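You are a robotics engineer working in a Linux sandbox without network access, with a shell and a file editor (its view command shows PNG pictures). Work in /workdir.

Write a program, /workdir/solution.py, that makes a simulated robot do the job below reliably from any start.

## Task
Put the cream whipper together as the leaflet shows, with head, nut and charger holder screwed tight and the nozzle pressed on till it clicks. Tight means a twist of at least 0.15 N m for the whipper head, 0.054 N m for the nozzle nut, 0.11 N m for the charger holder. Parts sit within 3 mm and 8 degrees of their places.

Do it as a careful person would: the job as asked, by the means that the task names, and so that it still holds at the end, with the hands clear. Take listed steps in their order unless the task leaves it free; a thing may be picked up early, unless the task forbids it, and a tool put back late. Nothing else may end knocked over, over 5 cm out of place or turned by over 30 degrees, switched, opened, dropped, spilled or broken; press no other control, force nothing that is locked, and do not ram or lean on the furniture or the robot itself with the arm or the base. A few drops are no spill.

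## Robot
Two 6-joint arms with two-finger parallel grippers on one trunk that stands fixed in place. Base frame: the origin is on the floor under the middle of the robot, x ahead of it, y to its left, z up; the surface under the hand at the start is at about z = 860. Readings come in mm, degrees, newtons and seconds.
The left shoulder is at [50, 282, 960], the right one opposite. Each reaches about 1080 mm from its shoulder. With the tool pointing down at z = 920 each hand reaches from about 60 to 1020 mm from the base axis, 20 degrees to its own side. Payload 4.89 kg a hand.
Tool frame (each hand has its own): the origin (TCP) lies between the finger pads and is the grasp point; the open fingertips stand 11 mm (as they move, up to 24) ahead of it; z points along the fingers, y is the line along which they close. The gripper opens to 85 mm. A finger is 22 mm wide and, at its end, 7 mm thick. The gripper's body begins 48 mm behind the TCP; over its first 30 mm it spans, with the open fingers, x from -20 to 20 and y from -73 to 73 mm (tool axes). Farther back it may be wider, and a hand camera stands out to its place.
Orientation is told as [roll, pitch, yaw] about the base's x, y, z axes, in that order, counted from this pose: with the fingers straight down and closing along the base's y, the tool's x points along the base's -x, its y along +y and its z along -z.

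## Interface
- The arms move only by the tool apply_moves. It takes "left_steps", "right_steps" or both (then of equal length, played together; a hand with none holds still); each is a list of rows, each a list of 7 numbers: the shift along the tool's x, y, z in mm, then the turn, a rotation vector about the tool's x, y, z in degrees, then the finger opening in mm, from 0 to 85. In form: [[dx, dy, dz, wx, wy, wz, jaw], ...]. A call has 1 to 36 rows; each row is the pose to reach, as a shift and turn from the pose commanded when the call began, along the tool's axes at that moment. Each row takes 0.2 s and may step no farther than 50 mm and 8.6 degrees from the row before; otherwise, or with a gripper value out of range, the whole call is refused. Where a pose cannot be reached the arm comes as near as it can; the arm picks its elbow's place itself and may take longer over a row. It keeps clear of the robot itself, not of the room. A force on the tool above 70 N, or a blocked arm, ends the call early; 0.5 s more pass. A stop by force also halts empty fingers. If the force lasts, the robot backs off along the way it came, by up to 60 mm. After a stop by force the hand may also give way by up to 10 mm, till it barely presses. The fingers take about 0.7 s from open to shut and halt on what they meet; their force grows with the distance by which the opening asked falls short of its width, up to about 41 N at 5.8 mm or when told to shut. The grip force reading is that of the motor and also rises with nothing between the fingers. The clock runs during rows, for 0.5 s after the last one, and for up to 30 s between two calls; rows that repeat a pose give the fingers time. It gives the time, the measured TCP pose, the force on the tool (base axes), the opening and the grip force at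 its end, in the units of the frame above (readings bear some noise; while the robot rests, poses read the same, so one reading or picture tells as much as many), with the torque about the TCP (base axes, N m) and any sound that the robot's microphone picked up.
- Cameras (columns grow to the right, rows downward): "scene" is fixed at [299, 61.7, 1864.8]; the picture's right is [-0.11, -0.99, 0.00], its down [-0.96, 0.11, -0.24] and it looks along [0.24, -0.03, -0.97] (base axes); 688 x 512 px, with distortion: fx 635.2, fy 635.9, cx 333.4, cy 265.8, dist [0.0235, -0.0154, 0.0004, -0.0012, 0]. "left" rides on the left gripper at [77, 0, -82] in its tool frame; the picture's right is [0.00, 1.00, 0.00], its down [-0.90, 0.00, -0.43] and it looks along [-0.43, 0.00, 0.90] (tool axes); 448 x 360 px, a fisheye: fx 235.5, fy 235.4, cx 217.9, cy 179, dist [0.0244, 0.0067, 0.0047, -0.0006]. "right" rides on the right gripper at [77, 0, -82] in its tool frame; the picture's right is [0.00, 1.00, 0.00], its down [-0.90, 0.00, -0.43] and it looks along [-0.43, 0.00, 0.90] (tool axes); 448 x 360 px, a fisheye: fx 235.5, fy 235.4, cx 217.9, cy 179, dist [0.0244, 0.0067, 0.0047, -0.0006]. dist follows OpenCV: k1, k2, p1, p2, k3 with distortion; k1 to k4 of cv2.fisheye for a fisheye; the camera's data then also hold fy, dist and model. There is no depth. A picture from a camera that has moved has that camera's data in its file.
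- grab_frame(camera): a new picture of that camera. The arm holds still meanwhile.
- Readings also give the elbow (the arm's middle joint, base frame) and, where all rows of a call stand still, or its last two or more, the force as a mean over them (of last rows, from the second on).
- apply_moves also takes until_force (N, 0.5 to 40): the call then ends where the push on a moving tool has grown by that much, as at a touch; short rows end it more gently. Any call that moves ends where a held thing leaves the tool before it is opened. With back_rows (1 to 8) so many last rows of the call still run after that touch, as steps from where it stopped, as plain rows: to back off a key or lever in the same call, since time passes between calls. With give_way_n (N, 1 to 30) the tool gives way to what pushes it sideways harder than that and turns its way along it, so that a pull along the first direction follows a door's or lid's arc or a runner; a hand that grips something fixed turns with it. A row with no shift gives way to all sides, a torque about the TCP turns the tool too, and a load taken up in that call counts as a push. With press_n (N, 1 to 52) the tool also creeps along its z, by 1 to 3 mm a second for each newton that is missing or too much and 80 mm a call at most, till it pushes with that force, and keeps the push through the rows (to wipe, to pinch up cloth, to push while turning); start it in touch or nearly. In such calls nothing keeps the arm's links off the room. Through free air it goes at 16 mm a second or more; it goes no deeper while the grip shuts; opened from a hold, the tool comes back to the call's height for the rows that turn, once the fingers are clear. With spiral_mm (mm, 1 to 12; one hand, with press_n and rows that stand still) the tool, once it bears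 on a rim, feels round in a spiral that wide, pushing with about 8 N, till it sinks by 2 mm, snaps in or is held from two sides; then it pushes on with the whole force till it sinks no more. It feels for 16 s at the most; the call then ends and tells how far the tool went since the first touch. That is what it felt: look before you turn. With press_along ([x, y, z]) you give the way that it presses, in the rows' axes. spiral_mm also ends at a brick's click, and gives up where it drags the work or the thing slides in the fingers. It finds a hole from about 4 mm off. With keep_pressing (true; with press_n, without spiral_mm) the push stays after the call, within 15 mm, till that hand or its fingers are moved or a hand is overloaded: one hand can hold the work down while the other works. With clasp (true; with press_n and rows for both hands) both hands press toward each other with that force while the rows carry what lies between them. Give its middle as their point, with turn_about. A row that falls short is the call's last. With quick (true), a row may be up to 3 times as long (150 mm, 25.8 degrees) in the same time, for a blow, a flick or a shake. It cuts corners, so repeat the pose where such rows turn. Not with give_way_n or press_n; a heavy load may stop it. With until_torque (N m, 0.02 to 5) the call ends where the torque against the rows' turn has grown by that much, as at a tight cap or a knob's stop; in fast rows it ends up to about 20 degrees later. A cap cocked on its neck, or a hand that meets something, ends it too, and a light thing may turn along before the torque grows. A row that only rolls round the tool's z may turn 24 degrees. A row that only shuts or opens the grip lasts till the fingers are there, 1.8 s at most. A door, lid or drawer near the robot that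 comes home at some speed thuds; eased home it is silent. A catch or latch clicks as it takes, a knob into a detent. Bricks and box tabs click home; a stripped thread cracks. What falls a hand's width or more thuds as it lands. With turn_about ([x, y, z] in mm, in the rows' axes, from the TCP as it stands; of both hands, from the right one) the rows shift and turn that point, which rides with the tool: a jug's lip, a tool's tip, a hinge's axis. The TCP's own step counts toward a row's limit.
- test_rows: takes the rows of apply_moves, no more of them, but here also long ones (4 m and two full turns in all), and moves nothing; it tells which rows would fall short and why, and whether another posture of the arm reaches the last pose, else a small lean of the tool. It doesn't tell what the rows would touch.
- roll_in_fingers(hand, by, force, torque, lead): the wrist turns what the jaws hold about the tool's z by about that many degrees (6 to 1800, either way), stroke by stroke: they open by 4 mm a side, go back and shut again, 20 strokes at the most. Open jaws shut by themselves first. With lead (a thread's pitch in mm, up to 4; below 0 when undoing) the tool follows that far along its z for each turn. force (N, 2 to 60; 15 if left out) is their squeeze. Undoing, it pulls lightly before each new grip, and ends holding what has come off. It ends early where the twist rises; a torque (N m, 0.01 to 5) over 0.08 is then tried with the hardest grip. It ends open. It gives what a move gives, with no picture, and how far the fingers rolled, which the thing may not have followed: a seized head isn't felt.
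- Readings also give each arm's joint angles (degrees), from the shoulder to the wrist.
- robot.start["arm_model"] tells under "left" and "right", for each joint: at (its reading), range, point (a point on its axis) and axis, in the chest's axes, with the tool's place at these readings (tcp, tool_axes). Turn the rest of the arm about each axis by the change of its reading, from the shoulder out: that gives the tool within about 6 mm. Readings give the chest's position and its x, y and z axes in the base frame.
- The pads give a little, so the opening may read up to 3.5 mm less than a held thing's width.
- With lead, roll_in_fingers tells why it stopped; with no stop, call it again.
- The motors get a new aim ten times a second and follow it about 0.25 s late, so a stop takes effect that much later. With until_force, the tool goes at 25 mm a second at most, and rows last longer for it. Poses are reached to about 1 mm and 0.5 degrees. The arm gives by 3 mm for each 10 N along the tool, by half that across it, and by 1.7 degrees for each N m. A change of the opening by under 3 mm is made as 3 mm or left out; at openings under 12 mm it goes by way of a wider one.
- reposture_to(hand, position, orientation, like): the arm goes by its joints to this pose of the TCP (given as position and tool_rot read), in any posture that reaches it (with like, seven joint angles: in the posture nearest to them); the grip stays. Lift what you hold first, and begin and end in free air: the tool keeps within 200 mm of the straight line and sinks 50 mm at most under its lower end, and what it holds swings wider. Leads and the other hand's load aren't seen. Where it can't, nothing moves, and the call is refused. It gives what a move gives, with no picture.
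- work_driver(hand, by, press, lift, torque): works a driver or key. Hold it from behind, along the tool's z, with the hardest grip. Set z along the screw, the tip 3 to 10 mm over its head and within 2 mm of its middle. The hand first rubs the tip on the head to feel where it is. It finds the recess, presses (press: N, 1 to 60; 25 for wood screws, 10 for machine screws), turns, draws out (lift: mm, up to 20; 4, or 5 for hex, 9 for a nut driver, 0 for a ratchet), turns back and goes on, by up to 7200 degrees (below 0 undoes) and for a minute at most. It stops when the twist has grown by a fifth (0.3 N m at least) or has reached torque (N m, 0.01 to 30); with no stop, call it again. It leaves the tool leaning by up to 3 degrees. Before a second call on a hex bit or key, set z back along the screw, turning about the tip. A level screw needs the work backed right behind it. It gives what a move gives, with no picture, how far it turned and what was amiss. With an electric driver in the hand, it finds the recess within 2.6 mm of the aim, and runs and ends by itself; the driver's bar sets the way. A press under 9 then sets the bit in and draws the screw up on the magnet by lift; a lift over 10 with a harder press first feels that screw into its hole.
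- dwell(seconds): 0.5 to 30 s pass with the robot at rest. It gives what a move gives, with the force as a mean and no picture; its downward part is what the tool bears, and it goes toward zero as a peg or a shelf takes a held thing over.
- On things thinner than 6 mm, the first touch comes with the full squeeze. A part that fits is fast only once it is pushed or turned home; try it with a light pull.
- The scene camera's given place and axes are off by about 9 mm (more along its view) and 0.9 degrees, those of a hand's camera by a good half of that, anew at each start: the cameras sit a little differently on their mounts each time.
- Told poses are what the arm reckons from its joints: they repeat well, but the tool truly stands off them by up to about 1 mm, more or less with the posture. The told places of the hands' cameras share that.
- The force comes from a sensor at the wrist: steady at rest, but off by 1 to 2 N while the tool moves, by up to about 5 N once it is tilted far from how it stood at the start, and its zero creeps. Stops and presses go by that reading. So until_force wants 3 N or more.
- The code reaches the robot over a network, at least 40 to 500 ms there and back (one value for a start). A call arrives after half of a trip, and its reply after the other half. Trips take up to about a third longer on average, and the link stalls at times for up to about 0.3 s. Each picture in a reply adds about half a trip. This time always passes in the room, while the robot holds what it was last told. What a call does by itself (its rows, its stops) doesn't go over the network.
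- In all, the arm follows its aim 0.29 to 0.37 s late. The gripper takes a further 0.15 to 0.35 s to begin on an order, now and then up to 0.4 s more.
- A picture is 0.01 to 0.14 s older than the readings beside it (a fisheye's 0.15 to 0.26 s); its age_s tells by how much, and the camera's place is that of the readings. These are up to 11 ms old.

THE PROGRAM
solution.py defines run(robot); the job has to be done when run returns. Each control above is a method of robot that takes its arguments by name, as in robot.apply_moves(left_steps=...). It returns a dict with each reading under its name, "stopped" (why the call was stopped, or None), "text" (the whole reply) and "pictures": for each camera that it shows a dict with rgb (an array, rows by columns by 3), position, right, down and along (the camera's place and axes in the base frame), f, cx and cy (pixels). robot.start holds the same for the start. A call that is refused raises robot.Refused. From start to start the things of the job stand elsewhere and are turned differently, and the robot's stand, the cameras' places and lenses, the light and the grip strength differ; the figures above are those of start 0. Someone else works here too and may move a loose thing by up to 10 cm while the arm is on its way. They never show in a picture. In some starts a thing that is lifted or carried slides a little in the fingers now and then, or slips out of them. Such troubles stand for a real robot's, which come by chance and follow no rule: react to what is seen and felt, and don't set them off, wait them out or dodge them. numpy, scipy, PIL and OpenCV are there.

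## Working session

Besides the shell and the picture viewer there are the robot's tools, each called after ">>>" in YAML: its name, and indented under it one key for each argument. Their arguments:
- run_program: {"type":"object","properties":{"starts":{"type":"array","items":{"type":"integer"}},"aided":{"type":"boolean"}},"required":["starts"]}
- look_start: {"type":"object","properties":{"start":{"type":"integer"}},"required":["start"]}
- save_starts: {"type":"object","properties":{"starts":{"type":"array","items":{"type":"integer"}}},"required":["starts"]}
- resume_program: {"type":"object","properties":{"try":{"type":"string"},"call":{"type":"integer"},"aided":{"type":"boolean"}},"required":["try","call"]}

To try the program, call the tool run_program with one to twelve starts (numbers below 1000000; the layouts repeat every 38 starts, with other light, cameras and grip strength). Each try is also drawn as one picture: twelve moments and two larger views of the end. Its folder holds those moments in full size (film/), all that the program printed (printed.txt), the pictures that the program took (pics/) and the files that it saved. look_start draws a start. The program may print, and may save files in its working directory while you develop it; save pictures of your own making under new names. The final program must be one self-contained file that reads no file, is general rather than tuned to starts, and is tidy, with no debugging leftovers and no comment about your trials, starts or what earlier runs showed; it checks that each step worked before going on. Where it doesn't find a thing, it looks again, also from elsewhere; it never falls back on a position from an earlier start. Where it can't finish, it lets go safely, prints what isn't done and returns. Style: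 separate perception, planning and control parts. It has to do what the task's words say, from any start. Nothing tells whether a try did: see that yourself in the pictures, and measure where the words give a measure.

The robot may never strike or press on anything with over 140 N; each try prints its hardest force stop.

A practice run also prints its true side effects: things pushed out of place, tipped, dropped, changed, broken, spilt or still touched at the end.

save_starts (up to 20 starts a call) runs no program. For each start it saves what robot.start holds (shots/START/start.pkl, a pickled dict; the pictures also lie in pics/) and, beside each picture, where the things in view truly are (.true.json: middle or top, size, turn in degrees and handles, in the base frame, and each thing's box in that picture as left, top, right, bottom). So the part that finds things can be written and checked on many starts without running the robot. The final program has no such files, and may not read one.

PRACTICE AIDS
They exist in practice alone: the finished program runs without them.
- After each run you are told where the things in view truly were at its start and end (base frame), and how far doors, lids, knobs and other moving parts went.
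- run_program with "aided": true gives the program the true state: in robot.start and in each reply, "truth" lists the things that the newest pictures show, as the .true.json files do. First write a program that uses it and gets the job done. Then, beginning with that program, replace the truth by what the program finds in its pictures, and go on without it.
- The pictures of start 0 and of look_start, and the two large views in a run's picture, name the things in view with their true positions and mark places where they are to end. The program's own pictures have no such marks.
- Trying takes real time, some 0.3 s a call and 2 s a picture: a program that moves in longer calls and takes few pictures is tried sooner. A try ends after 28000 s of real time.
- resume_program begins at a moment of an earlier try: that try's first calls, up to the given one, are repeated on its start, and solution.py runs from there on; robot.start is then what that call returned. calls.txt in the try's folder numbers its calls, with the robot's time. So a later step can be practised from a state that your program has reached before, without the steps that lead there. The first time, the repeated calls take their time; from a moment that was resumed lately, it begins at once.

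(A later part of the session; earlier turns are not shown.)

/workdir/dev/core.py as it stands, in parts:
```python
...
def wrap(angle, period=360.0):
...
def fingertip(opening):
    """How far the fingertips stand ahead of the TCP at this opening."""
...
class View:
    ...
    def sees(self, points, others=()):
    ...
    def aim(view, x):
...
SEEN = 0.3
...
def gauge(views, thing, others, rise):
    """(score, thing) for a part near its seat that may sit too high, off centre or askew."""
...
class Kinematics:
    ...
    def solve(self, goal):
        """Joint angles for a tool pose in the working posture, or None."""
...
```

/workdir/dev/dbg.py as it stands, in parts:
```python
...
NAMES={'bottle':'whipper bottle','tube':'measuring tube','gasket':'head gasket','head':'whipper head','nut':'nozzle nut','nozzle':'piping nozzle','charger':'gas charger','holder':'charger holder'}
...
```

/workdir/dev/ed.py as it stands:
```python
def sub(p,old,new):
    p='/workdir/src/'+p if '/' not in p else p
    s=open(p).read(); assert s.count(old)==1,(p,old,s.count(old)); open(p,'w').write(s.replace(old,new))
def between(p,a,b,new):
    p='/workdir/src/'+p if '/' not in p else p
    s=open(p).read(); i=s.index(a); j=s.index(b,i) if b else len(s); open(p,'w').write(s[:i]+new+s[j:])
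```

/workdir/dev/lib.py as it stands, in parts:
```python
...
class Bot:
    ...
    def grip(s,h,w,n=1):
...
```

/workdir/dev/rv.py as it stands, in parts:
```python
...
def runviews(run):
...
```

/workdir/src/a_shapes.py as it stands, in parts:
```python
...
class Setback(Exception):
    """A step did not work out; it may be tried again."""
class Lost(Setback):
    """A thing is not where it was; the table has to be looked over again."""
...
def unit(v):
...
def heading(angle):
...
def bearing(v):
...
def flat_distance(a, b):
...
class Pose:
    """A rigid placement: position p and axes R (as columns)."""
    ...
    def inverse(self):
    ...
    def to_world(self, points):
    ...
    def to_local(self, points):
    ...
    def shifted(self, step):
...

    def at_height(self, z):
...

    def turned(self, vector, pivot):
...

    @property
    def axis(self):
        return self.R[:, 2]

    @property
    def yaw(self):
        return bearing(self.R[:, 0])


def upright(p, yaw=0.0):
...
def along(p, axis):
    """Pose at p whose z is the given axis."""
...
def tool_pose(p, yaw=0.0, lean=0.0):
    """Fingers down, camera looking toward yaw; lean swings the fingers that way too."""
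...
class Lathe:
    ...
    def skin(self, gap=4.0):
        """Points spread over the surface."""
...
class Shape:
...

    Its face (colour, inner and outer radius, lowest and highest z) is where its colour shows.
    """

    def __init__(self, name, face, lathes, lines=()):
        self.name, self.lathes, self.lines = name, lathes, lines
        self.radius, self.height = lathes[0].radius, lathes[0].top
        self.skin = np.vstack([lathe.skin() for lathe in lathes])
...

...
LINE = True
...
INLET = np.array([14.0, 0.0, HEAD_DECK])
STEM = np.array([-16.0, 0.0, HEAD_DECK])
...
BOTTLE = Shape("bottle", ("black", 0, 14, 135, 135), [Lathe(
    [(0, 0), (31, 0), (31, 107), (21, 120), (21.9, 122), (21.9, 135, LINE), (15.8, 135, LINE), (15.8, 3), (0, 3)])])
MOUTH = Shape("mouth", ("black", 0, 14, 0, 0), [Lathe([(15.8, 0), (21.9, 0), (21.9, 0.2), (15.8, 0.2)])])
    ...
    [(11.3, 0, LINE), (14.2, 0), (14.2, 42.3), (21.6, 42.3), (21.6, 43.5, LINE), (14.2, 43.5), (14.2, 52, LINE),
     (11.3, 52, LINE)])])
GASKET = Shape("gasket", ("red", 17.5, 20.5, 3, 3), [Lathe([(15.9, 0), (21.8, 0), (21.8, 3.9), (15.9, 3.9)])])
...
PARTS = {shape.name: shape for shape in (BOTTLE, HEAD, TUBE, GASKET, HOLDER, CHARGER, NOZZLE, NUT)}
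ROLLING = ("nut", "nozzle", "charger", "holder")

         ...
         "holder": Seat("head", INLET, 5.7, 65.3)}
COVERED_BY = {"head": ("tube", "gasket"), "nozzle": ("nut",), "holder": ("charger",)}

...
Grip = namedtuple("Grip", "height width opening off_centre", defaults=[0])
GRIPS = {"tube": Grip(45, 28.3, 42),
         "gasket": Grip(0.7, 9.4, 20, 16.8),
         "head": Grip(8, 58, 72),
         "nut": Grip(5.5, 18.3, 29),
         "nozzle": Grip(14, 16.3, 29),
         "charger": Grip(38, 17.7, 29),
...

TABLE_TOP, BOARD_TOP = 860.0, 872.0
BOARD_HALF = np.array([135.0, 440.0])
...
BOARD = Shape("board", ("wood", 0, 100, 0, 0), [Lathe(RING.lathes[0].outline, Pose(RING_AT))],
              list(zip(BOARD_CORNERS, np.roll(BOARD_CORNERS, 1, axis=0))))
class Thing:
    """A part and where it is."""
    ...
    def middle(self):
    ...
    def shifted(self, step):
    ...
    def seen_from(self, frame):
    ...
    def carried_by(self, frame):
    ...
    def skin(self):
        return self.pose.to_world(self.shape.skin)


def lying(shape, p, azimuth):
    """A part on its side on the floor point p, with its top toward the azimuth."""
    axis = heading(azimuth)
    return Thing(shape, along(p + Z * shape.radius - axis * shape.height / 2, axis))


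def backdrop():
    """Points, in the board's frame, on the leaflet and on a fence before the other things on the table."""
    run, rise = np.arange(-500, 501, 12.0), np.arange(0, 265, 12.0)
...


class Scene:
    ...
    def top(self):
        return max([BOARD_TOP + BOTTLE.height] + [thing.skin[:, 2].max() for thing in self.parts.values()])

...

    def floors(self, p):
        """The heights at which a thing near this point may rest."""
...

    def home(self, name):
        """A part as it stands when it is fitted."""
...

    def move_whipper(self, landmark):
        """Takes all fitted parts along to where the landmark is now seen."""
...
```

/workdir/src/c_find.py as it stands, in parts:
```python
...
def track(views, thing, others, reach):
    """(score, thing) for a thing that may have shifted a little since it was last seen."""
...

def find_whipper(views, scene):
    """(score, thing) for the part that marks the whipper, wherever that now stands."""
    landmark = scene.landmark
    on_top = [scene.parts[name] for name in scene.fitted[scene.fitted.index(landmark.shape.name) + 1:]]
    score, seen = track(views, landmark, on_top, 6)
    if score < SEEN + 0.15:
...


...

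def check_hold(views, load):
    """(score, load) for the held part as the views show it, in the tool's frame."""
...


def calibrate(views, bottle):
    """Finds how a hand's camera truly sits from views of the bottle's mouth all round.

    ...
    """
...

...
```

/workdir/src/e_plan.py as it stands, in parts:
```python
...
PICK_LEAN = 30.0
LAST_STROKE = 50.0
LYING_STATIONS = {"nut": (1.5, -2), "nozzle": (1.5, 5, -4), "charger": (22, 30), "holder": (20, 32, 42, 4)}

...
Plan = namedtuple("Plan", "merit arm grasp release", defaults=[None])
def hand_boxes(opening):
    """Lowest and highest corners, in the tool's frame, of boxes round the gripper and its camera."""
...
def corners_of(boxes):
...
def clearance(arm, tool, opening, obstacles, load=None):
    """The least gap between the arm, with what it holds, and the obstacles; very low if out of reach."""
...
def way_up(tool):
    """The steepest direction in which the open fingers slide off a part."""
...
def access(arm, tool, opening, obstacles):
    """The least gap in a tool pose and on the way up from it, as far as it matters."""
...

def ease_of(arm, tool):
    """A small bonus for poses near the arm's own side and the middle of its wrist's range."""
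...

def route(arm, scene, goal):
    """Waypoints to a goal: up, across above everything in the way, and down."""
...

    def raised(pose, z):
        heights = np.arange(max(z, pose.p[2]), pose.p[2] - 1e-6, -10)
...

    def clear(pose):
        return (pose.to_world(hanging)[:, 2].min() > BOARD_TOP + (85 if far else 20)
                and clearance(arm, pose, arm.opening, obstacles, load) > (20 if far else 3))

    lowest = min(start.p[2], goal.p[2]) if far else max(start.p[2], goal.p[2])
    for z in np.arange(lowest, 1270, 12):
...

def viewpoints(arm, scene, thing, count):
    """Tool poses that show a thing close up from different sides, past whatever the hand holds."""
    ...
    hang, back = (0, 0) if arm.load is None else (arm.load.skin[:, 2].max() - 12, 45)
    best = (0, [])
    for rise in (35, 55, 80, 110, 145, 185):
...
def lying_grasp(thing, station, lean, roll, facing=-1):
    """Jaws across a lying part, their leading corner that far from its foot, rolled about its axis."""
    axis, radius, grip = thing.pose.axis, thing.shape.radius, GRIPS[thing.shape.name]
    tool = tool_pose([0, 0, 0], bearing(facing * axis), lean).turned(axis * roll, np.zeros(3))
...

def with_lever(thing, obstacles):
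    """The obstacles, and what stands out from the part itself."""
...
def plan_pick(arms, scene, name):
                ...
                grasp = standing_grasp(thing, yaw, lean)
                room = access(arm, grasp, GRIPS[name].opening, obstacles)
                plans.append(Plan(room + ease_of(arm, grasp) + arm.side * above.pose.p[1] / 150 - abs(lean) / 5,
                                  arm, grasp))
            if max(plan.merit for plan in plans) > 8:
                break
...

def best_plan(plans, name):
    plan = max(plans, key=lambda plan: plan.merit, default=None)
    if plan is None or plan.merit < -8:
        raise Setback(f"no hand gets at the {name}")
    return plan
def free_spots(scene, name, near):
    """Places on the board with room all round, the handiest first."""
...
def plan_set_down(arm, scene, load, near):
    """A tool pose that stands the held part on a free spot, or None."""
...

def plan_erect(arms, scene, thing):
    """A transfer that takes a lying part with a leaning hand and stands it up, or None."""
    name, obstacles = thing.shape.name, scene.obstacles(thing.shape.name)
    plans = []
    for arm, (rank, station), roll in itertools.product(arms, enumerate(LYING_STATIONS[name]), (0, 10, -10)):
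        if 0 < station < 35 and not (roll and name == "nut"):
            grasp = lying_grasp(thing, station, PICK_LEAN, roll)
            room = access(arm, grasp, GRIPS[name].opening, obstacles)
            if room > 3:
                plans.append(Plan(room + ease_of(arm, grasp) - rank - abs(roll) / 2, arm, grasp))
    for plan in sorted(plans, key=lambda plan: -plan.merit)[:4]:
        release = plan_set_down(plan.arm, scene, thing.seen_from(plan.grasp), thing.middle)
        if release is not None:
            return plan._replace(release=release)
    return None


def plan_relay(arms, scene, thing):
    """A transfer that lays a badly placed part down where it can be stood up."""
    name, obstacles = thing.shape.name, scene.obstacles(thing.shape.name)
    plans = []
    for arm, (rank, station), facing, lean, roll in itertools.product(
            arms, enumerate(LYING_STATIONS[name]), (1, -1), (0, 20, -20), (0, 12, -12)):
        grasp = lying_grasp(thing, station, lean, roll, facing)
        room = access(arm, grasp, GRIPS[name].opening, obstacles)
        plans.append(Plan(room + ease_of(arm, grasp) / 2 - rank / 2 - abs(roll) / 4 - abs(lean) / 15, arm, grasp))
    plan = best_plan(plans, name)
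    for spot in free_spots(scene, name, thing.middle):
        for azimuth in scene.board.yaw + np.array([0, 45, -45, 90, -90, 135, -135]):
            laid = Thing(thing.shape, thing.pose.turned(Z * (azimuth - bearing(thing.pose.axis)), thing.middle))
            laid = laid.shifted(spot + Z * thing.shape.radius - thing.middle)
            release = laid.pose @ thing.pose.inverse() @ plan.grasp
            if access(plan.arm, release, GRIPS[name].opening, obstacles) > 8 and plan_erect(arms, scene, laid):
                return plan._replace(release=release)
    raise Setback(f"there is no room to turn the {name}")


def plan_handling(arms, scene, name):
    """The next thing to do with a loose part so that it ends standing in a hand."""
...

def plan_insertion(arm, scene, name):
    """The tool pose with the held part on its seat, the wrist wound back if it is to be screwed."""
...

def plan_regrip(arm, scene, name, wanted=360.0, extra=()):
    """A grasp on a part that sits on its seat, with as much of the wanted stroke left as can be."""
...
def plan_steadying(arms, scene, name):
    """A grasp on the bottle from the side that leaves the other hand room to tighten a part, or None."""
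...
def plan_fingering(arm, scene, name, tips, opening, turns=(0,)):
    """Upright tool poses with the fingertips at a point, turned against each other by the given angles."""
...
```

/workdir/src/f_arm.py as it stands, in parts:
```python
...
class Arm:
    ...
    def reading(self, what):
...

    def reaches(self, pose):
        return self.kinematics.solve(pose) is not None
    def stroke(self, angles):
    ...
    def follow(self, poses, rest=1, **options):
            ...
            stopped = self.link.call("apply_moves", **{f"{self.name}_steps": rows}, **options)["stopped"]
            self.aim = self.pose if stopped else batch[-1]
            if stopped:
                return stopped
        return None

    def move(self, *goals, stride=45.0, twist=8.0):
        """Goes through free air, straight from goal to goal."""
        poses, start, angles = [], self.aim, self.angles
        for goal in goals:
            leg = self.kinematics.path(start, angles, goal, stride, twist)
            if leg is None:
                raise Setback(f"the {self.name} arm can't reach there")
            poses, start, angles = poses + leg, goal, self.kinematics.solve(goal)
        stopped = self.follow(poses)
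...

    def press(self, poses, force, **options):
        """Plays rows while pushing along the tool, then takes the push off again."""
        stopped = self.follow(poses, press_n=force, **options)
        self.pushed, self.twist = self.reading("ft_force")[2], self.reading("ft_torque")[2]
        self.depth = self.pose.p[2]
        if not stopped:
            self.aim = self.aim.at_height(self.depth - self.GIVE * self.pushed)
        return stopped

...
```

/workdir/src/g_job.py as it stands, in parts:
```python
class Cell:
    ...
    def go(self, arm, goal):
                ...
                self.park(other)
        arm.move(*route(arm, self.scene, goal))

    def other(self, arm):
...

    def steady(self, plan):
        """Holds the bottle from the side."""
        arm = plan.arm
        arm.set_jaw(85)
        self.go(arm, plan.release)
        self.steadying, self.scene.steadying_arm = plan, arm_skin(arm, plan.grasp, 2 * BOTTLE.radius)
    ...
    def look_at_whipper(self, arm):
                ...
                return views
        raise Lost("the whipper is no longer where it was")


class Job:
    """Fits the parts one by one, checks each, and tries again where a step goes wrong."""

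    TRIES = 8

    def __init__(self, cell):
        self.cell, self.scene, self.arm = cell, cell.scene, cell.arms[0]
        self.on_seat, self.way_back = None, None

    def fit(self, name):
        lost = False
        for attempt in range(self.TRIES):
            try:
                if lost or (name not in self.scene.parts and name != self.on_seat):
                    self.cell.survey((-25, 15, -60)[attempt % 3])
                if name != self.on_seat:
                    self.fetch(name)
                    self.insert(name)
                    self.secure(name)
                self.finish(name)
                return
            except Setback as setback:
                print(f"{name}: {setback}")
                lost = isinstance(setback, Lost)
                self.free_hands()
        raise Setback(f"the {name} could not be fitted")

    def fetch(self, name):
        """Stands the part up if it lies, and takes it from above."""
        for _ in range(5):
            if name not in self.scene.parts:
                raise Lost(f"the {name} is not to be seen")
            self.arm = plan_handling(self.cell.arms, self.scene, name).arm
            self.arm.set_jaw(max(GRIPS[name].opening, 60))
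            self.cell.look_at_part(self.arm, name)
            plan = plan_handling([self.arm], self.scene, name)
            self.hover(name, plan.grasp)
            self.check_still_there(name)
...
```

```bash
cd /workdir && python3 - <<'EOF'
exec(open('/workdir/dev/rv.py').read())
for run in ('029_start42','028_start38'):
    last=None; out=[]
    for n,d in runviews(run).items():
        T=d['truth']
        k=tuple(int(T[NAMES[x]]['yaw']) for x in('bottle','head')) if all(NAMES[x] in T for x in ('bottle','head')) else None
        if k!=last: out.append(f"{n}:{k[0]},{wrap(k[1]-k[0]):.0f}"); last=k
    print(run,*out)
EOF
sed -n 112,127p runs/029_start42/log.txt | cut -c1-200; sed -n 243,264p runs/029_start42/log.txt | cut -c1-200; sed -n 385,410p runs/029_start42/log.txt | cut -c1-200
```

```text
029_start42 1:98,-49 105:98,-129 107:98,21 109:98,119 132:16,-66 156:15,-66 237:16,-67 245:15,-66 278:15,-67 420:17,-67
028_start38 1:-42,155 97:-42,-135 99:-42,75 129:-46,118 247:-70,116 291:-69,116 415:-82,114
[134 314] > tighten head
[134 314] plan_steadying right 24.1 [575.4 204.8 945.5] yaw48 ax[ 0.58  0.64 -0.5 ] (3.6s)
[134 314] > steady
[135 319]   mv r 1 [330.8, -450.1, 1200.8] -0.1 F [0.4, -0.4, -0.1] Tz 0.0 w 85.1 
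[139 332]   mv r 14 until_for=8 [575.4, 204.5, 944.8] 48.0 F [2.6, 3.7, -2.6] Tz -0.19 w 85.1 
[140 335]   mv r 1 [575.2, 204.9, 945.2] 48.0 F [0.4, 3.6, -2.5] Tz -0.17 w 61.6 
[140 335] plan_regrip left 9.7 [ 579.4  209.3 1024.2] yaw48 ax[ 0.  0. -1.] (0.9s)
[141 337]   mv l 1 [330.4, 450.8, 1200.5] 0.2 F [-0.2, 0.7, 0.7] Tz 0.01 w 72.4 
[142 340] > take head
[143 344]   mv l 13 until_for=6 [579.6, 210.1, 1023.9] 48.0 F [-0.2, -0.1, 0.8] Tz 0.01 w 72.4 
[144 346]   mv l 1 [580.6, 209.4, 1024.9] 48.0 F [3.5, -2.5, 3.0] Tz 0.2 w 57.2 
[145 347]   mv l 2 press_n=5 [580.5, 209.0, 1024.8] 46.8 F [4.1, -3.0, 4.7] Tz 0.5 w 57.2 
[145 347] > free_hands
[147 351]   mv l 1 [581.0, 208.9, 1024.7] 46.9 F [0.1, 0.2, 0.6] Tz 0.01 w 72.7 
[150 357]   mv r 1 [575.7, 204.9, 945.1] 48.2 F [3.5, 4.1, -2.8] Tz -0.14 w 85.1 
[151 359] > fit nut
[251 617] > tighten nut
[251 617] plan_steadying right 24.4 [572.1 206.9 966.8] yaw36 ax[ 0.74  0.54 -0.41] (3.5s)
[251 617] > steady
[252 622]   mv r 1 [330.1, -450.4, 1199.4] -0.1 F [0.7, -0.2, -0.3] Tz -0.01 w 85.1 
[256 634]   mv r 14 until_for=8 [573.0, 206.3, 967.1] 36.0 F [3.0, 3.9, -2.2] Tz -0.31 w 85.1 
[257 636]    TRUTH nozzle nut [566.0, 223.0, 1040.0] -> [569.0, 222.0, 1040.0] tilt 1
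[257 636]   mv r 1 [572.8, 206.6, 967.6] 35.5 F [0.5, 5.8, -0.4] Tz -0.34 w 61.2 
[257 636] plan_regrip left 6.4 [ 567.4  223.2 1062.4] yaw12 ax[ 0.  0. -1.] (0.7s)
[258 639]   mv l 1 [330.2, 450.5, 1200.5] 0.3 F [-0.3, -0.4, 0.7] Tz 0.02 w 28.8 
[259 642] > take nut
[260 644]   mv l 8 until_for=6 [566.7, 223.0, 1061.9] 12.0 F [0.1, 0.2, 0.4] Tz 0.02 w 28.8 
[261 646]   mv l 1 [566.8, 222.7, 1061.9] 12.0 F [0.6, -2.9, 1.2] Tz 0.0 w 18.7 
[262 647]   mv l 2 press_n=5 [566.6, 223.2, 1061.8] 10.0 F [0.2, -2.4, 5.2] Tz 0.09 w 18.7 
[263 648]   mv l 2 press_n=5 [566.6, 222.9, 1061.8] 8.2 F [-0.8, -1.6, 5.3] Tz 0.1 w 18.7 
[264 650]   mv l 2 press_n=5 [566.7, 222.9, 1061.8] 6.3 F [-0.4, -1.5, 5.5] Tz 0.12 w 18.7 
[265 651]   mv l 2 press_n=5 [566.8, 222.9, 1061.8] 4.4 F [-0.6, -1.3, 5.1] Tz 0.12 w 18.7 
[266 652]   mv l 2 press_n=5 [566.9, 223.0, 1061.8] 2.1 F [-1.6, -0.8, 4.6] Tz 0.12 w 18.7 
[267 653]   mv l 2 press_n=5 [567.0, 223.1, 1061.8] 0.4 F [-0.3, -0.6, 5.4] Tz 0.17 w 18.7 
[267 653] > free_hands
[269 656]   mv l 1 [567.2, 223.0, 1061.8] -0.2 F [-0.4, 0.2, 0.6] Tz 0.0 w 28.8 
[273 664]   mv r 1 [573.4, 206.6, 967.6] 36.4 F [3.2, 4.3, -2.7] Tz -0.3 w 85.1 
[275 667] > fit nozzle
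[422 1016] > tighten holder
[422 1016] plan_steadying right 25.6 [576.2 202.1 966.8] yaw60 ax[ 0.46  0.79 -0.41] (3.6s)
[422 1016] > steady
[423 1022]   mv r 1 [330.2, -450.0, 1199.9] -0.4 F [-0.1, 0.1, 0.0] Tz 0.02 w 85.1 
[428 1037]   mv r 14 until_for=8 [576.1, 202.1, 966.6] 60.0 F [2.7, 4.8, -2.8] Tz -0.12 w 85.1 
[429 1040]    TRUTH gas charger [588.0, 197.0, 1059.0] -> [591.0, 195.0, 1060.0] tilt 1
[429 1040]    TRUTH nozzle nut [568.0, 220.0, 1040.0] -> [571.0, 219.0, 1040.0] tilt 1
[429 1040]    TRUTH piping nozzle [568.0, 220.0, 1062.0] -> [571.0, 219.0, 1063.0] tilt 1
[429 1040]   mv r 1 [576.0, 202.0, 967.1] 59.5 F [0.1, 6.6, -2.2] Tz -0.12 w 59.9 
[429 1040] plan_regrip left 9.8 [ 588.4  197.  1107.4] yaw-12 ax[ 0.  0. -1.] (0.6s)
[430 1042]   mv l 1 [330.9, 449.6, 1199.8] 0.2 F [0.0, -0.1, -0.3] Tz 0.01 w 39.6 
[432 1046] > take holder
[433 1049]   mv l 9 until_for=6 [588.4, 197.1, 1107.6] -11.9 F [0.0, -1.6, 0.3] Tz 0.02 w 39.6 
[434 1051]   mv l 1 [588.3, 196.9, 1107.8] -11.9 F [-0.3, -2.3, 0.6] Tz 0.01 w 28.8 
[435 1052]   mv l 2 press_n=5 [588.1, 196.9, 1107.7] -13.7 F [-0.7, -0.3, 6.9] Tz 0.19 w 28.8 
[436 1053]   mv l 2 press_n=5 [588.0, 196.8, 1107.7] -15.7 F [-1.4, -0.9, 4.7] Tz 0.2 w 28.8 
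[437 1054]   mv l 2 press_n=5 [588.0, 196.8, 1107.7] -17.6 F [-1.3, -0.2, 4.1] Tz 0.2 w 28.8 
[438 1056]   mv l 2 press_n=5 [587.9, 196.9, 1107.7] -19.8 F [-0.4, -1.1, 4.9] Tz 0.2 w 28.8 
[439 1057]   mv l 2 press_n=5 [587.9, 196.9, 1107.7] -21.5 F [-0.2, -0.6, 4.6] Tz 0.17 w 28.8 
[440 1058]   mv l 2 press_n=5 [587.9, 196.9, 1107.6] -23.5 F [-0.4, -0.2, 4.7] Tz 0.29 w 28.8 
[440 1058] > free_hands
[442 1061]   mv l 1 [587.9, 196.8, 1107.6] -24.2 F [0.0, 0.1, 0.3] Tz 0.01 w 40.9 
[445 1068]   mv r 1 [576.0, 202.0, 967.0] 60.1 F [2.8, 4.9, -2.8] Tz -0.12 w 85.1 
[448 1075] END ['bottle', 'tube', 'gasket', 'head', 'nut', 'nozzle', 'charger', 'holder']
```

```bash
cd /workdir && cp -r src /tmp/src_bak_032 && python3 - <<'EOF'
exec(open('/workdir/dev/ed.py').read())
# ---------------- shapes
sub('a_shapes.py','''    Its face (colour, inner and outer radius, lowest and highest z) is where its colour shows.
    """

    def __init__(self, name, face, lathes, lines=()):
        self.name, self.lathes, self.lines = name, lathes, lines
''','''    Its face (colour, inner and outer radius, lowest and highest z) is where its colour shows;
    recline is the slope of its axis when it lies.
    """

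    def __init__(self, name, face, lathes, lines=(), recline=0.0):
        self.name, self.lathes, self.lines, self.recline = name, lathes, lines, recline
''')
sub('a_shapes.py','''     (11.3, 52, LINE)])])''','''     (11.3, 52, LINE)])], recline=9.9)''')
between('a_shapes.py','ROLLING = ','COVERED_BY','''ROLLING = ("nut", "nozzle", "holder", "charger", "tube")

# Where a part belongs: its foot in the frame of another part; how far above that it first
# bears on the other, and how far above it the two begin to overlap.
Seat = namedtuple("Seat", "base foot touch entry")
SEATS = {"tube": Seat("bottle", Z * 93, 0, 42),
         "gasket": Seat("bottle", Z * 136.6, 0, 9),
         "head": Seat("bottle", Z * 125, 7.5, 15.5),
         "nut": Seat("head", STEM, 8, 11.5),
         "nozzle": Seat("head", STEM + Z * 16, 7.3, 9),
         "charger": Seat("head", INLET, 0, 10.4),
         "holder": Seat("head", INLET, 5.7, 65.3)}
''')
between('a_shapes.py','GRIPS = {','TABLE_TOP, BOARD','''GRIPS = {"tube": Grip(44.6, 28.3, 52),
         "gasket": Grip(0.7, 9.4, 20, 16.8),
         "head": Grip(8, 58, 72),
         "nut": Grip(5.5, 18.3, 29),
         "nozzle": Grip(10, 16.3, 29),
         "charger": Grip(34, 17.7, 29),
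         "holder": Grip(55, 28, 40)}

# How a part is screwed: pitch; the push while it runs down; the twist that tells it is snug,
# the twist aimed at and the least that will do; the fingertips' least height over its seat;
# and the lift that clears its neighbours when the hand turns back.
Thread = namedtuple("Thread", "pitch press snug tight enough lowest lift")
THREADS = {"head": Thread(3, 12, 0.11, 0.33, 0.22, 8, 42),
           "nut": Thread(1, 5, 0.07, 0.115, 0.08, 11.5, 6),
           "holder": Thread(2, 10, 0.11, 0.19, 0.145, 57, 3)}

''')
between('a_shapes.py','def lying(','def backdrop','''def lying(shape, p, azimuth):
    """A part on its side on the floor point p, with its top toward the azimuth."""
    axis = unit(heading(azimuth) + Z * np.tan(np.radians(shape.recline)))
    thing = Thing(shape, along(-axis * shape.height / 2, axis))
    return thing.shifted(p - Z * thing.bottom)


''')
sub('a_shapes.py','''        return self.pose.to_world(self.shape.skin)
''','''        return self.pose.to_world(self.shape.skin)

    @property
    def top(self):
        return self.skin[:, 2].max()

    @property
    def bottom(self):
        rise = self.pose.axis[2]
        return self.pose.p[2] + (self.shape.lathes[0].corners @ [-np.sqrt(max(0, 1 - rise ** 2)), rise]).min()
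''')
sub('a_shapes.py','[thing.skin[:, 2].max() for thing in self.parts.values()]','[thing.top for thing in self.parts.values()]')
between('a_shapes.py','    def floors(','    def home(','''    def leeway(self, p):
        """How far inside the board's edge a point is."""
        return (BOARD_HALF - np.abs(self.board.to_local(p)[:2])).min()

    def floors(self, p):
        """The heights at which a thing near this point may rest."""
        return [BOARD_TOP] * int(self.leeway(p) > -12) + [TABLE_TOP] * int(self.leeway(p) < 4)

''')

# ---------------- perception
between('c_find.py','def check_hold','def calibrate','')
between('c_find.py','def find_whipper','    score, seen = track(views, landmark','''def find_whipper(views, scene):
    """(score, thing) for the part that marks the whipper, wherever that now stands."""
    landmark = scene.landmark
''')
sub('c_find.py','track(views, landmark, on_top, 6)','track(views, landmark, scene.on_landmark, 6)')
sub('a_shapes.py','''    @property
    def top(self):
        return max([BOARD''','''    @property
    def on_landmark(self):
        return [self.parts[name] for name in self.fitted[self.fitted.index(self.landmark.shape.name) + 1:]]

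    @property
    def top(self):
        return max([BOARD''')

# ---------------- planning
sub('e_plan.py','''LYING_STATIONS = {"nut": (1.5, -2), "nozzle": (1.5, 5, -4), "charger": (22, 30), "holder": (20, 32, 42, 4)}''',
'''LYING_STATIONS = {"tube": (3,), "nut": (1.5, -2), "nozzle": (1.5, 5, -4), "charger": (24, 32, 40),
                  "holder": (20, 32, 42, 4)}''')
between('e_plan.py','def route(','    def raised','''def headroom(arm, scene, opening):
    """The nearest tool pose straight above in which the jaws can go to an opening without meeting anything."""
    obstacles, widths = scene.obstacles(), np.linspace(arm.opening, opening, 5)
    poses = (arm.aim.shifted(way_up(arm.aim) * rise) for rise in range(0, 121, 12))
    return next((pose for pose in poses if all(clearance(arm, pose, w, obstacles) > 5 for w in widths)), arm.aim)


def route(arm, scene, goal):
    """Waypoints to a goal: up, across above everything in the way, and down."""
    start, obstacles, load = arm.aim, scene.obstacles(), arm.load
    far = flat_distance(start.p, goal.p) > 110
    above, room = (17, 3) if not far else (85, 20) if load is None else (17, 10)
    hanging = np.vstack([corners_of(hand_boxes(arm.opening))] + ([] if load is None else [load.skin]))

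''')
between('e_plan.py','    def clear(pose):','    lowest = min','''    def clear(pose):
        return (pose.to_world(hanging)[:, 2].min() > BOARD_TOP + above
                and clearance(arm, pose, arm.opening, obstacles, load) > room)

''')
between('e_plan.py','def viewpoints','    best = (0, [])','''def plan_ascent(arm, scene, goal):
    """A low tool pose beside the whipper from which the held part is raised to the goal, or None.

    It lies well inside the board, so that a part that slips out has a short fall and stays in reach.
    """
    obstacles, bottle = scene.obstacles(), scene.parts["bottle"].pose.p
    held, there = arm.load.carried_by(arm.aim).middle, arm.load.carried_by(goal)
    spots = [bottle + radius * heading(angle) for radius in (70, 90, 108, 135) for angle in range(0, 360, 20)]
    spots.sort(key=lambda p: flat_distance(p, bottle) + flat_distance(p, held) / 2 + 2 * max(0, 95 - scene.leeway(p)))
    poses = (goal.shifted(spot + Z * height - [*there.middle[:2], there.bottom])
             for spot in spots[:40] for height in (25, 55))
    free = (pose for pose in poses if all(clearance(arm, pose.at_height(z), arm.opening, obstacles, arm.load) > 12
                                          for z in np.linspace(pose.p[2], goal.p[2], 7)))
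    for pose in itertools.islice(free, 5):
        with contextlib.suppress(Setback):
            if max(way.p[2] for way in route(arm, scene, pose)) < pose.p[2] + 70:
                return pose
    return None


def viewpoints(arm, scene, thing, count):
    """Tool poses that show a thing close up from different sides, past whatever the hand holds."""
    obstacles, face = scene.obstacles(), thing.pose.to_world(thing.shape.face)
    if thing.shape.name in scene.fitted:
        others, top = [], max(thing.top, scene.top - 25)
    else:
        others, top = scene.others(thing.shape.name), thing.top
    hang, back = (0, 0) if arm.load is None else (arm.load.top - 12, 45)
''')
between('e_plan.py','    axis, radius, grip = thing','def with_lever','''    axis, grip = thing.pose.axis, GRIPS[thing.shape.name]
    tool = tool_pose([0, 0, 0], bearing(facing * axis), lean + facing * thing.shape.recline)
    tool = tool.turned(axis * roll, np.zeros(3))
    tips = tool.to_world([(x, y * (grip.opening / 2 + 7), fingertip(grip.width)) for x in (-11, 11) for y in (-1, 1)])
    on_axis, up = thing.pose.p + axis * (station - (tips @ axis).min()), np.cross(facing * axis, tool.R[:, 1])
    lowest = max(thing.bottom + 1.3, thing.middle[2] - 9)
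    return tool.shifted(on_axis + up * (lowest - on_axis[2] - tips[:, 2].min()) / up[2])


''')
between('e_plan.py','def ease_of','def headroom','''def ease_of(arm, tool, wound=False):
    """A small bonus for poses on the arm's own side, with the wrist mid-range or wound back for screwing."""
    angles = arm.kinematics.solve(tool)
    if angles is None:
        return 0.0
    return arm.side * tool.p[1] / 150 - ((arm.stroke(angles) - (320 if wound else 169)) / 150) ** 2


''')
between('e_plan.py','                room = access(arm, grasp, GRIPS[name].opening, obstacles)\n                plans.append(Plan(room + ease_of(arm, grasp) + arm.side','            if max(plan','''                room = access(arm, grasp, GRIPS[name].opening, obstacles)
                ease = ease_of(arm, grasp, name in THREADS) + arm.side * above.pose.p[1] / 150
                plans.append(Plan(room + ease - abs(lean) / 5, arm, grasp))
''')
between('e_plan.py','def plan_erect','def plan_relay','''def plan_erect(arms, scene, thing):
    """A way to take a lying part with a leaning hand and stand it up, or None.

    The charger hardly stands on its neck, so it goes straight to its seat instead.
    """
    name, obstacles = thing.shape.name, scene.obstacles(thing.shape.name)
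    plans = []
    for arm, (rank, station), roll in itertools.product(arms, enumerate(LYING_STATIONS[name]), (0, 10, -10)):
        if 0 < station < 35 and not (roll and name == "nut"):
            grasp = lying_grasp(thing, station, PICK_LEAN, roll)
            room = access(arm, grasp, GRIPS[name].opening, obstacles)
            if room > 3:
                plans.append(Plan(room + ease_of(arm, grasp) - rank - abs(roll) / 2, arm, grasp))
    for plan in sorted(plans, key=lambda plan: -plan.merit)[:4]:
        load = thing.seen_from(plan.grasp)
        if name == "charger":
            if max((way.merit for way in insertions(plan.arm, scene, load)), default=0) > 4:
                return plan
        else:
            release = plan_set_down(plan.arm, scene, load, thing.middle)
            if release is not None:
                return plan._replace(release=release)
    return None


''')
between('e_plan.py','''    for spot in free_spots(scene, name, thing.middle):
        for azimuth''','def plan_handling','''    for spot in free_spots(scene, name, thing.middle):
        for azimuth in scene.board.yaw + np.array([0, 45, -45, 90, -90, 135, -135, 180]):
            laid = [lying(thing.shape, spot, azimuth + error) for error in (0, 12, -12)]
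            release = laid[0].pose @ along(thing.pose.p, thing.pose.axis).inverse() @ plan.grasp
            if (access(plan.arm, release, GRIPS[name].opening, obstacles) > 8
                    and all(plan_erect(arms, scene, outcome) for outcome in laid)):
                return plan._replace(release=release)
    raise Setback(f"there is no room to turn the {name}")


''')
between('e_plan.py','def plan_insertion','def plan_regrip','''def insertions(arm, scene, load):
    """The ways to hold a part on its seat: best with the wrist wound back if it is to be screwed."""
    name = load.shape.name
    obstacles, home, plans = scene.obstacles(name), scene.home(name).pose, []
    for yaw in range(0, 360, 5 if name in THREADS else 15):
        tool = upright(home.p, yaw) @ load.pose.inverse()
        if arm.reaches(tool.shifted(Z * (SEATS[name].entry + 20))) and arm.reaches(tool):
            angles = arm.kinematics.solve(tool)
            if name in THREADS:
                merit = arm.stroke(angles)
            else:
                merit = access(arm, tool, GRIPS[name].opening, obstacles) - abs(angles[5] - arm.angles[5]) / 150
            plans.append(Plan(merit, arm, tool))
    return plans


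def plan_insertion(arm, scene):
    return best_plan(insertions(arm, scene, arm.load), arm.load.shape.name, least=-50).grasp


''')
between('e_plan.py','def best_plan','        raise Setback(f"no hand','''def best_plan(plans, name, least=-8):
    plan = max(plans, key=lambda plan: plan.merit, default=None)
    if plan is None or plan.merit < least:
''')

# ---------------- arm
sub('f_arm.py','''            self.aim = self.pose if stopped else batch[-1]
            if stopped:
                return stopped
        return None
''','''            self.aim = self.pose if stopped else batch[-1]
            self.check_load(stopped)
            if stopped:
                return stopped
        return None

    def check_load(self, stopped):
        if self.load is not None:
            name = self.load.shape.name
            if self.opening < GRIPS[name].width - 3.5 or "left the tool" in (stopped or ""):
                self.load = None
                raise Setback(f"the {name} has slipped out")
''')
between('f_arm.py','    def press(','    def ease','''    def press(self, poses, force, **options):
        """Plays rows while pushing along the tool; the push stays until the hand is eased."""
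        stopped = self.follow(poses, press_n=force, **options)
        if not stopped:
            self.aim = self.aim.at_height(self.pose.p[2] - self.GIVE * self.reading("ft_force")[2])
        return stopped

''')
sub('f_arm.py','''    def reaches(self''','''    @property
    def twist(self):
        return float(self.reading("ft_torque")[2])

    def reaches(self''')
EOF
```

```text
(no output)
```

```bash
cd /workdir && python3 - <<'EOF'
exec(open('/workdir/dev/ed.py').read())
between('f_arm.py','    def check_load','    def move(','''    def check_load(self, stopped):
        """Raises a setback if the jaws have lost what they held."""
        if self.load is None:
            return
        name = self.load.shape.name
        if self.opening < GRIPS[name].width - 3.5:
            self.load = None
            raise Setback(f"the {name} has slipped out")
        if stopped and "left the tool" in stopped:
            self.follow([self.aim], rest=3)

''')
sub('g_job.py','''    def steady(self, plan):
        """Holds the bottle from the side."""
        arm = plan.arm
        arm.set_jaw(85)
''','''    def carry(self, arm, goal):
        """Brings a held part low across the board, then up and over the whipper."""
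        for pose in (plan_ascent(arm, self.scene, goal), goal):
            if pose is not None:
                self.go(arm, pose)

    def preshape(self, arm, opening):
        """Sets the empty jaws, higher up if they would meet something here."""
        if abs(arm.opening - opening) > 2:
            pose = headroom(arm, self.scene, opening)
            if pose.p[2] > arm.aim.p[2]:
                arm.move(pose)
            arm.set_jaw(opening)

    def steady(self, plan):
        """Holds the bottle from the side."""
        arm = plan.arm
        self.preshape(arm, 85)
''')
sub('g_job.py','''        arm.move(*route(arm, self.scene, goal))
''','''        arm.move(*route(arm, self.scene, goal), stride=45 if arm.load is None else 28)
''')
between('g_job.py','''        raise Lost("the whipper is no longer where it was")
''',None,'''        raise Lost("the whipper is no longer where it was")

    def glance_at_whipper(self, arm):
        """(score, thing) for the whipper's landmark in one view from where the hand is; None if it is hidden."""
        scene, view = self.scene, arm.view()
        covers = scene.on_landmark + ([] if arm.load is None else [arm.load.carried_by(arm.pose)])
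        in_sight = view.sees(scene.landmark.pose.to_world(scene.landmark.shape.face), covers).mean() > 0.4
        return track([view], scene.landmark, covers, 5) if in_sight else None


class Job:
    """Fits the parts one by one, checks each, and tries again where a step goes wrong."""

    TRIES = 12
    MOST_SLIDE = 7.0

    def __init__(self, cell):
        self.cell, self.scene, self.arm = cell, cell.scene, cell.arms[0]
        self.on_seat, self.way_back = False, None

    def bring_in(self):
        """Takes parts that lie at the board's very edge further in, before a jolt rolls them off."""
        for name in at_the_edge(self.scene):
            try:
                self.handle(name)
            except Setback as setback:
                print(f"{name}: {setback}")
            self.free_hands()

    def fit(self, name):
        self.on_seat, lost = False, False
        for attempt in range(self.TRIES):
            try:
                if lost or not (self.on_seat or name in self.scene.parts):
                    self.cell.survey((-60, -25, 15)[attempt % 3])
                if not self.on_seat and name in self.scene.parts:
                    self.fetch(name)
                    self.insert(name)
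                    self.secure(name)
                self.finish(name)
                return
            except Setback as setback:
                print(f"{name}: {setback}")
                lost = isinstance(setback, Lost) or (attempt > 1 and not self.on_seat)
                self.free_hands()
        raise Setback(f"the {name} could not be fitted")

    def fetch(self, name):
        if not any(self.handle(name) for _ in range(4)):
            raise Setback(f"the {name} does not come to stand")

    def handle(self, name):
        """Takes a loose part; True if it is now held ready for its seat, False if it was set down again."""
        cell, plan = self.cell, plan_handling(self.cell.arms, self.scene, name)
        arm = self.arm = plan.arm
        cell.preshape(arm, 70)
        if plan.release is None:
            cell.look_at_whipper(arm)
        cell.look_at_part(arm, name)
        plan = plan_handling([arm], self.scene, name)
        self.hover(name, plan.grasp)
        self.check_still_there(name)
        self.take(name, plan.grasp)
        self.way_back = plan.grasp
        self.withdraw(20)
        if plan.release is not None:
            self.set_down(plan.release)
        return plan.release is None

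    def hover(self, name, grasp):
        """Brings the open fingers to just above a part."""
        opening, top = GRIPS[name].opening, self.scene.parts[name].top
        self.cell.preshape(self.arm, opening)
        self.cell.go(self.arm, grasp.shifted(way_up(grasp) * (top + 14 - grasp.to_world(Z * fingertip(opening))[2])))

    def check_still_there(self, name):
        thing = self.scene.parts[name]
        score, seen = track([self.arm.view()], thing, self.scene.others(name), 6)
        shift = np.abs((seen.middle - thing.middle) @ self.arm.pose.R)
        if score < SEEN - 0.08:
            raise Lost(f"the {name} is not under the fingers")
        if shift[1] > 3.5 or shift[0] > 2.5 + 0.05 * thing.shape.height:
            self.scene.parts[name] = seen
            raise Setback(f"the {name} has shifted")

    def descend(self, grasp):
        arm, up = self.arm, way_up(grasp)
        drop = up * ((arm.aim.p - grasp.p) @ up)
        if arm.feel(grasp.shifted(drop), -drop, force=6, pace=4):
            raise Setback("the fingers met something on the way down")

    def take(self, name, grasp):
        """Closes the jaws on a part from just above; returns the torque sensor's zero."""
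        arm, grip, zero = self.arm, GRIPS[name], self.arm.twist
        self.descend(grasp)
        zero = (zero + arm.twist) / 2
        if abs(arm.set_jaw(0) - grip.width) > 2.5:
            raise Setback(f"the jaws did not close on the {name} as they should")
        load = self.scene.remove(name).seen_from(arm.pose)
        between_pads = load.pose.to_world(Z * load.pose.to_local(Z * 16)[2])
        arm.load = load.shifted(-Y * (between_pads[1] + grip.off_centre))
        return zero

    def let_go(self, opening=None):
        """Opens the jaws and enters the part in the scene where it was held."""
        arm, name = self.arm, self.arm.load.shape.name
        self.scene.parts[name], arm.load, self.way_back = arm.load.carried_by(arm.pose), None, None
        arm.ease()
        arm.set_jaw(opening or GRIPS[name].opening)

    def withdraw(self, height):
        arm = self.arm
        arm.follow([arm.aim.shifted(way_up(arm.aim) * height * share) for share in (0.1, 0.3, 0.6, 1)])

    def set_down(self, release):
        arm, name = self.arm, self.arm.load.shape.name
        self.cell.go(arm, release.shifted(Z * 20))
        arm.feel(release.shifted(Z * 12), -Z * 17)
        self.let_go()
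        self.withdraw(self.scene.parts[name].top - BOARD_TOP + 15)

    def insert(self, name):
        """Carries the held part to its seat and lowers it until it bears."""
        cell, arm, seat = self.cell, self.arm, SEATS[name]
        seated = plan_insertion(arm, self.scene)
        cell.carry(arm, seated.shifted(Z * (seat.entry + 14)))
        self.on_seat, sight = True, cell.glance_at_whipper(arm)
        if sight and (sight[0] < SEEN or flat_distance(sight[1].pose.p, self.scene.landmark.pose.p) > 2.5):
            cell.look_at_whipper(arm)
            seated = plan_insertion(arm, self.scene)
            cell.go(arm, seated.shifted(Z * (seat.entry + 14)))
        if name == "gasket":
            arm.feel(seated.shifted(Z * (seat.entry + 8)), -Z * 8)
        else:
            self.find_hole(name, seated.shifted(Z * seat.touch))
        self.way_back = None

    def land(self, bearing_pose, rise):
        """Lowers the held part from that far above a pose; returns how much higher it came to bear."""
        arm, start = self.arm, bearing_pose.shifted(Z * rise)
        if arm.aim.p[2] < start.p[2]:
            arm.follow([arm.aim.at_height(start.p[2]), start])
        if not arm.feel(start, -Z * (rise + 5)) or arm.pose.p[2] < bearing_pose.p[2] - 3:
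            raise Setback(f"the {arm.load.shape.name} did not meet its seat")
        return arm.pose.p[2] - bearing_pose.p[2]

    def find_hole(self, name, bearing_pose):
        """Sets the held part on its seat.

        Where it lands too high it is on a rim or has slid in the fingers: landings close by tell which.
        """
        seat = SEATS[name]
        step = min(0.6 * (seat.rim - seat.touch), self.MOST_SLIDE)
        places = [bearing_pose] + [bearing_pose.shifted(radius * heading(angle))
                                   for radius, count in ((1.2, 6), (2.4, 9)) for angle in range(0, 360, 360 // count)]
        heights = []
        for place in places:
            heights.append(self.land(place, heights[-1] + 5.5 if heights else seat.entry - seat.touch + 9))
            if min(heights) < np.clip(max(heights) - step, step, self.MOST_SLIDE):
                break
        if min(heights) > self.MOST_SLIDE:
            raise Setback(f"the {name} does not go onto its seat")
        if min(heights) < heights[-1]:
            low = [place.p for place, height in zip(places, heights) if height < min(heights) + step / 2]
            if self.land(Pose(np.mean(low, axis=0), bearing_pose.R), heights[-1] + 3) > min(heights) + step:
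                raise Setback(f"the {name} does not go onto its seat")

    def secure(self, name):
        """Sends the held part home from where it bears on its seat, and lets it go."""
        if name in THREADS:
            self.run_down(name)
        else:
            if name == "nozzle":
                self.push_till_click((28, 36, 43))
            self.let_go(16 if name == "gasket" else None)
        self.withdraw(30)
        if name == "gasket":
            self.square_up()

    def run_down(self, name):
        """Screws the held part down, stroke by stroke, till it is snug."""
        arm, thread, home = self.arm, THREADS[name], self.scene.home(name).pose.p
        gap = min(arm.load.carried_by(arm.pose).pose.p[2] - home[2], SEATS[name].touch)
        while True:
            stroke = arm.stroke(arm.angles)
            snug = arm.press(arm.rolled(stroke - 2, 12), thread.press, until_torque=thread.snug)
            gap -= thread.pitch * (stroke - arm.stroke(arm.angles)) / 360
            self.let_go()
            self.scene.seat(name, max(gap, 0))
            self.withdraw(thread.lift)
            if snug or gap < -2:
                return
            grasp = plan_regrip(arm, self.scene, name).grasp
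            arm.roll_toward(grasp)
            self.take(name, grasp)

    def push_till_click(self, forces):
        for force in forces:
            self.arm.press([self.arm.aim] * 6, force)
            if "snap" in self.cell.link.readings["text"]:
                return

    def square_up(self):
        """Centres the gasket and the tube on the bottle's neck by two pinches across each other."""
        arm, width = self.arm, 2 * MOUTH.radius
        neck = self.scene.parts["bottle"].pose.p + Z * (BOTTLE.height - 6)
        first, second = plan_fingering(arm, self.scene, "gasket", neck, width, (0, -90))
        self.cell.preshape(arm, 70)
        self.cell.go(arm, first.shifted(Z * 28))
        self.descend(first)
        for pose in (first, second):
            arm.roll_toward(pose)
            arm.set_jaw(width - 3)
            arm.set_jaw(width + 14)
        self.withdraw(30)

    def touch_top(self, name):
        """Feels with shut fingertips how much too high a part sits on its seat; None if it isn't there."""
        arm, top = self.arm, self.scene.home(name).pose.p + Z * PARTS[name].height
        (pose,), rise = plan_fingering(arm, self.scene, name, top, 0), SEATS[name].entry + 5
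        self.cell.preshape(arm, 0)
        self.cell.go(arm, pose.shifted(Z * rise))
        return arm.pose.p[2] - pose.p[2] if arm.feel(pose.shifted(Z * rise), -Z * (rise + 5)) else None

    def inspect(self, name):
        """The part as it sits on the whipper, or None if it isn't there."""
        scene = self.scene
        scene.seat(name)
        self.cell.preshape(self.arm, 70)
        try:
            views = self.cell.look_at_whipper(self.arm)
        except Lost:
            if scene.landmark.shape.name == name:
                return None
            raise
        if name == "nut":
            high = self.touch_top(name)
            self.withdraw(20)
            return None if high is None else scene.parts[name].shifted(Z * high)
        others = [scene.parts[other] for other in scene.fitted[1:-1] if other not in COVERED_BY.get(name, ())]
        score, seen = gauge(views, scene.parts[name], others, min(SEATS[name].entry, 14))
        return seen if score > SEEN else None

    def finish(self, name):
        """Checks that a part sits as it should, and makes it tight if it is screwed."""
        scene, seen = self.scene, self.inspect(name)
        self.on_seat = seen is not None
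        if seen is None:
            scene.remove(name)
            raise Lost(f"the {name} is not on the whipper")
        if np.linalg.norm(seen.middle - scene.home(name).middle) > 2.6 or seen.pose.axis[2] < np.cos(np.radians(6)):
            scene.parts[name] = seen
            self.mend(name)
            raise Setback(f"the {name} did not sit right")
        if name in THREADS:
            self.tighten(name)
        scene.seat(name)

    def mend(self, name):
        """Works on a part that sits too high or askew."""
        arm = self.arm
        if name == "gasket":
            self.square_up()
        elif name == "nozzle":
            if self.touch_top(name) is not None:
                self.push_till_click((40, 52))
                arm.ease()
        else:
            grasp = plan_regrip(arm, self.scene, name, LAST_STROKE).grasp
            self.hover(name, grasp)
            self.take(name, grasp)
            if name in THREADS:
                arm.press(arm.rolled(arm.stroke(arm.angles) - 330, 12), THREADS[name].press)
            else:
                self.land(self.scene.home(name).pose.turned(Z * 0, Z) @ arm.load.pose.inverse(), 3)
            self.secure(name)

    def tighten(self, name):
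        """Twists a snug part in small steps till it is tight, while the other hand holds the bottle.

        Where that hand finds no room, a push from above has to keep the bottle from turning.
        """
        cell, scene, thread = self.cell, self.scene, THREADS[name]
        plan = plan_steadying(cell.arms, scene, name)
        if plan is not None:
            cell.steady(plan)
            self.arm = cell.other(plan.arm)
        arm, grasp = self.arm, plan_regrip(self.arm, scene, name, LAST_STROKE).grasp
        self.hover(name, grasp)
        before, sight = scene.parts[name].pose.p, cell.glance_at_whipper(arm)
        if sight and sight[0] > SEEN:
            scene.move_whipper(sight[1])
        zero, twists = self.take(name, grasp.shifted(scene.parts[name].pose.p - before)), [0.0]
        while twists[-1] < thread.tight and len(twists) < LAST_STROKE / 2:
            arm.press(arm.rolled(2, 2), 16 if plan is None else 5)
            twists.append(arm.twist - zero)
        self.let_go()
        scene.seat(name)
        self.free_hands()
        if twists[-1] < thread.tight and sorted(twists)[-4] < thread.enough:
            raise Setback(f"the {name} does not come tight")

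    def free_hands(self):
        """Puts back what the hand holds, or leaves it on its seat, and draws the hands away."""
        arm = self.arm
        if arm.load is not None and self.way_back is not None:
            self.on_seat = False
            with contextlib.suppress(Setback):
                self.withdraw(SEATS[arm.load.shape.name].entry + 10)
                self.set_down(self.way_back)
        with contextlib.suppress(Setback):
            if arm.load is not None and self.way_back is not None:
                arm.feel(arm.aim, Z * (TABLE_TOP - arm.load.carried_by(arm.aim).bottom), pace=3)
            if arm.load is not None:
                self.let_go()
            elif arm.jaw < arm.opening - 2:
                arm.set_jaw(arm.opening + 12)
            self.withdraw(45)
            self.cell.release_bottle()


def run(robot):
    cell, to_do = Cell(robot), list(SEATS)
    try:
        cell.find_table()
        cell.set_up()
        job = Job(cell)
        job.bring_in()
        while to_do:
            job.fit(to_do[0])
            to_do.pop(0)
        print("The whipper is put together.")
    except Setback as setback:
        print(f"Stopped: {setback}. Not fitted: {', '.join(to_do)}.")
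    for arm in cell.arms:
        with contextlib.suppress(Setback):
            cell.park(arm)
''')
between('a_shapes.py','# Where a part belongs','COVERED_BY','''# Where a part belongs: its foot in the frame of another part; and how far above that it first
# bears on the other, lands when it misses the hole, and begins to overlap with anything.
Seat = namedtuple("Seat", "base foot touch rim entry")
SEATS = {"tube": Seat("bottle", Z * 93, 0, 42, 42),
         "gasket": Seat("bottle", Z * 136.6, 0, 8.5, 9),
         "head": Seat("bottle", Z * 125, 7.5, 15.5, 20),
         "nut": Seat("head", STEM, 8, 11, 12.4),
         "nozzle": Seat("head", STEM + Z * 16, 7.3, 9, 9),
         "charger": Seat("head", INLET, 0, 10.4, 10.4),
         "holder": Seat("head", INLET, 5.7, 10.4, 65.3)}
''')
sub('a_shapes.py','''    def move_whipper(''','''    def seat(self, name, gap=0.0):
        """Enters a part as being on the whipper, upright, that far above its seat."""
        home = self.home(name)
        self.parts[name] = Thing(home.shape, upright(home.pose.p + Z * gap, self.parts.get(name, home).pose.yaw))
        if name not in self.fitted:
            self.fitted.append(name)

    def remove(self, name):
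        if name in self.fitted:
            self.fitted.remove(name)
        return self.parts.pop(name)

    def move_whipper(''')
sub('e_plan.py','''def plan_handling(''','''def at_the_edge(scene):
    """The lying parts that could roll off the board, the nearest to its edge first."""
    leeway = {name: scene.leeway(thing.middle) for name, thing in scene.parts.items() if not thing.standing}
    return [name for name in sorted(leeway, key=leeway.get) if -3 < leeway[name] < 14]


def plan_handling(''')
EOF
```

```text
(no output)
```

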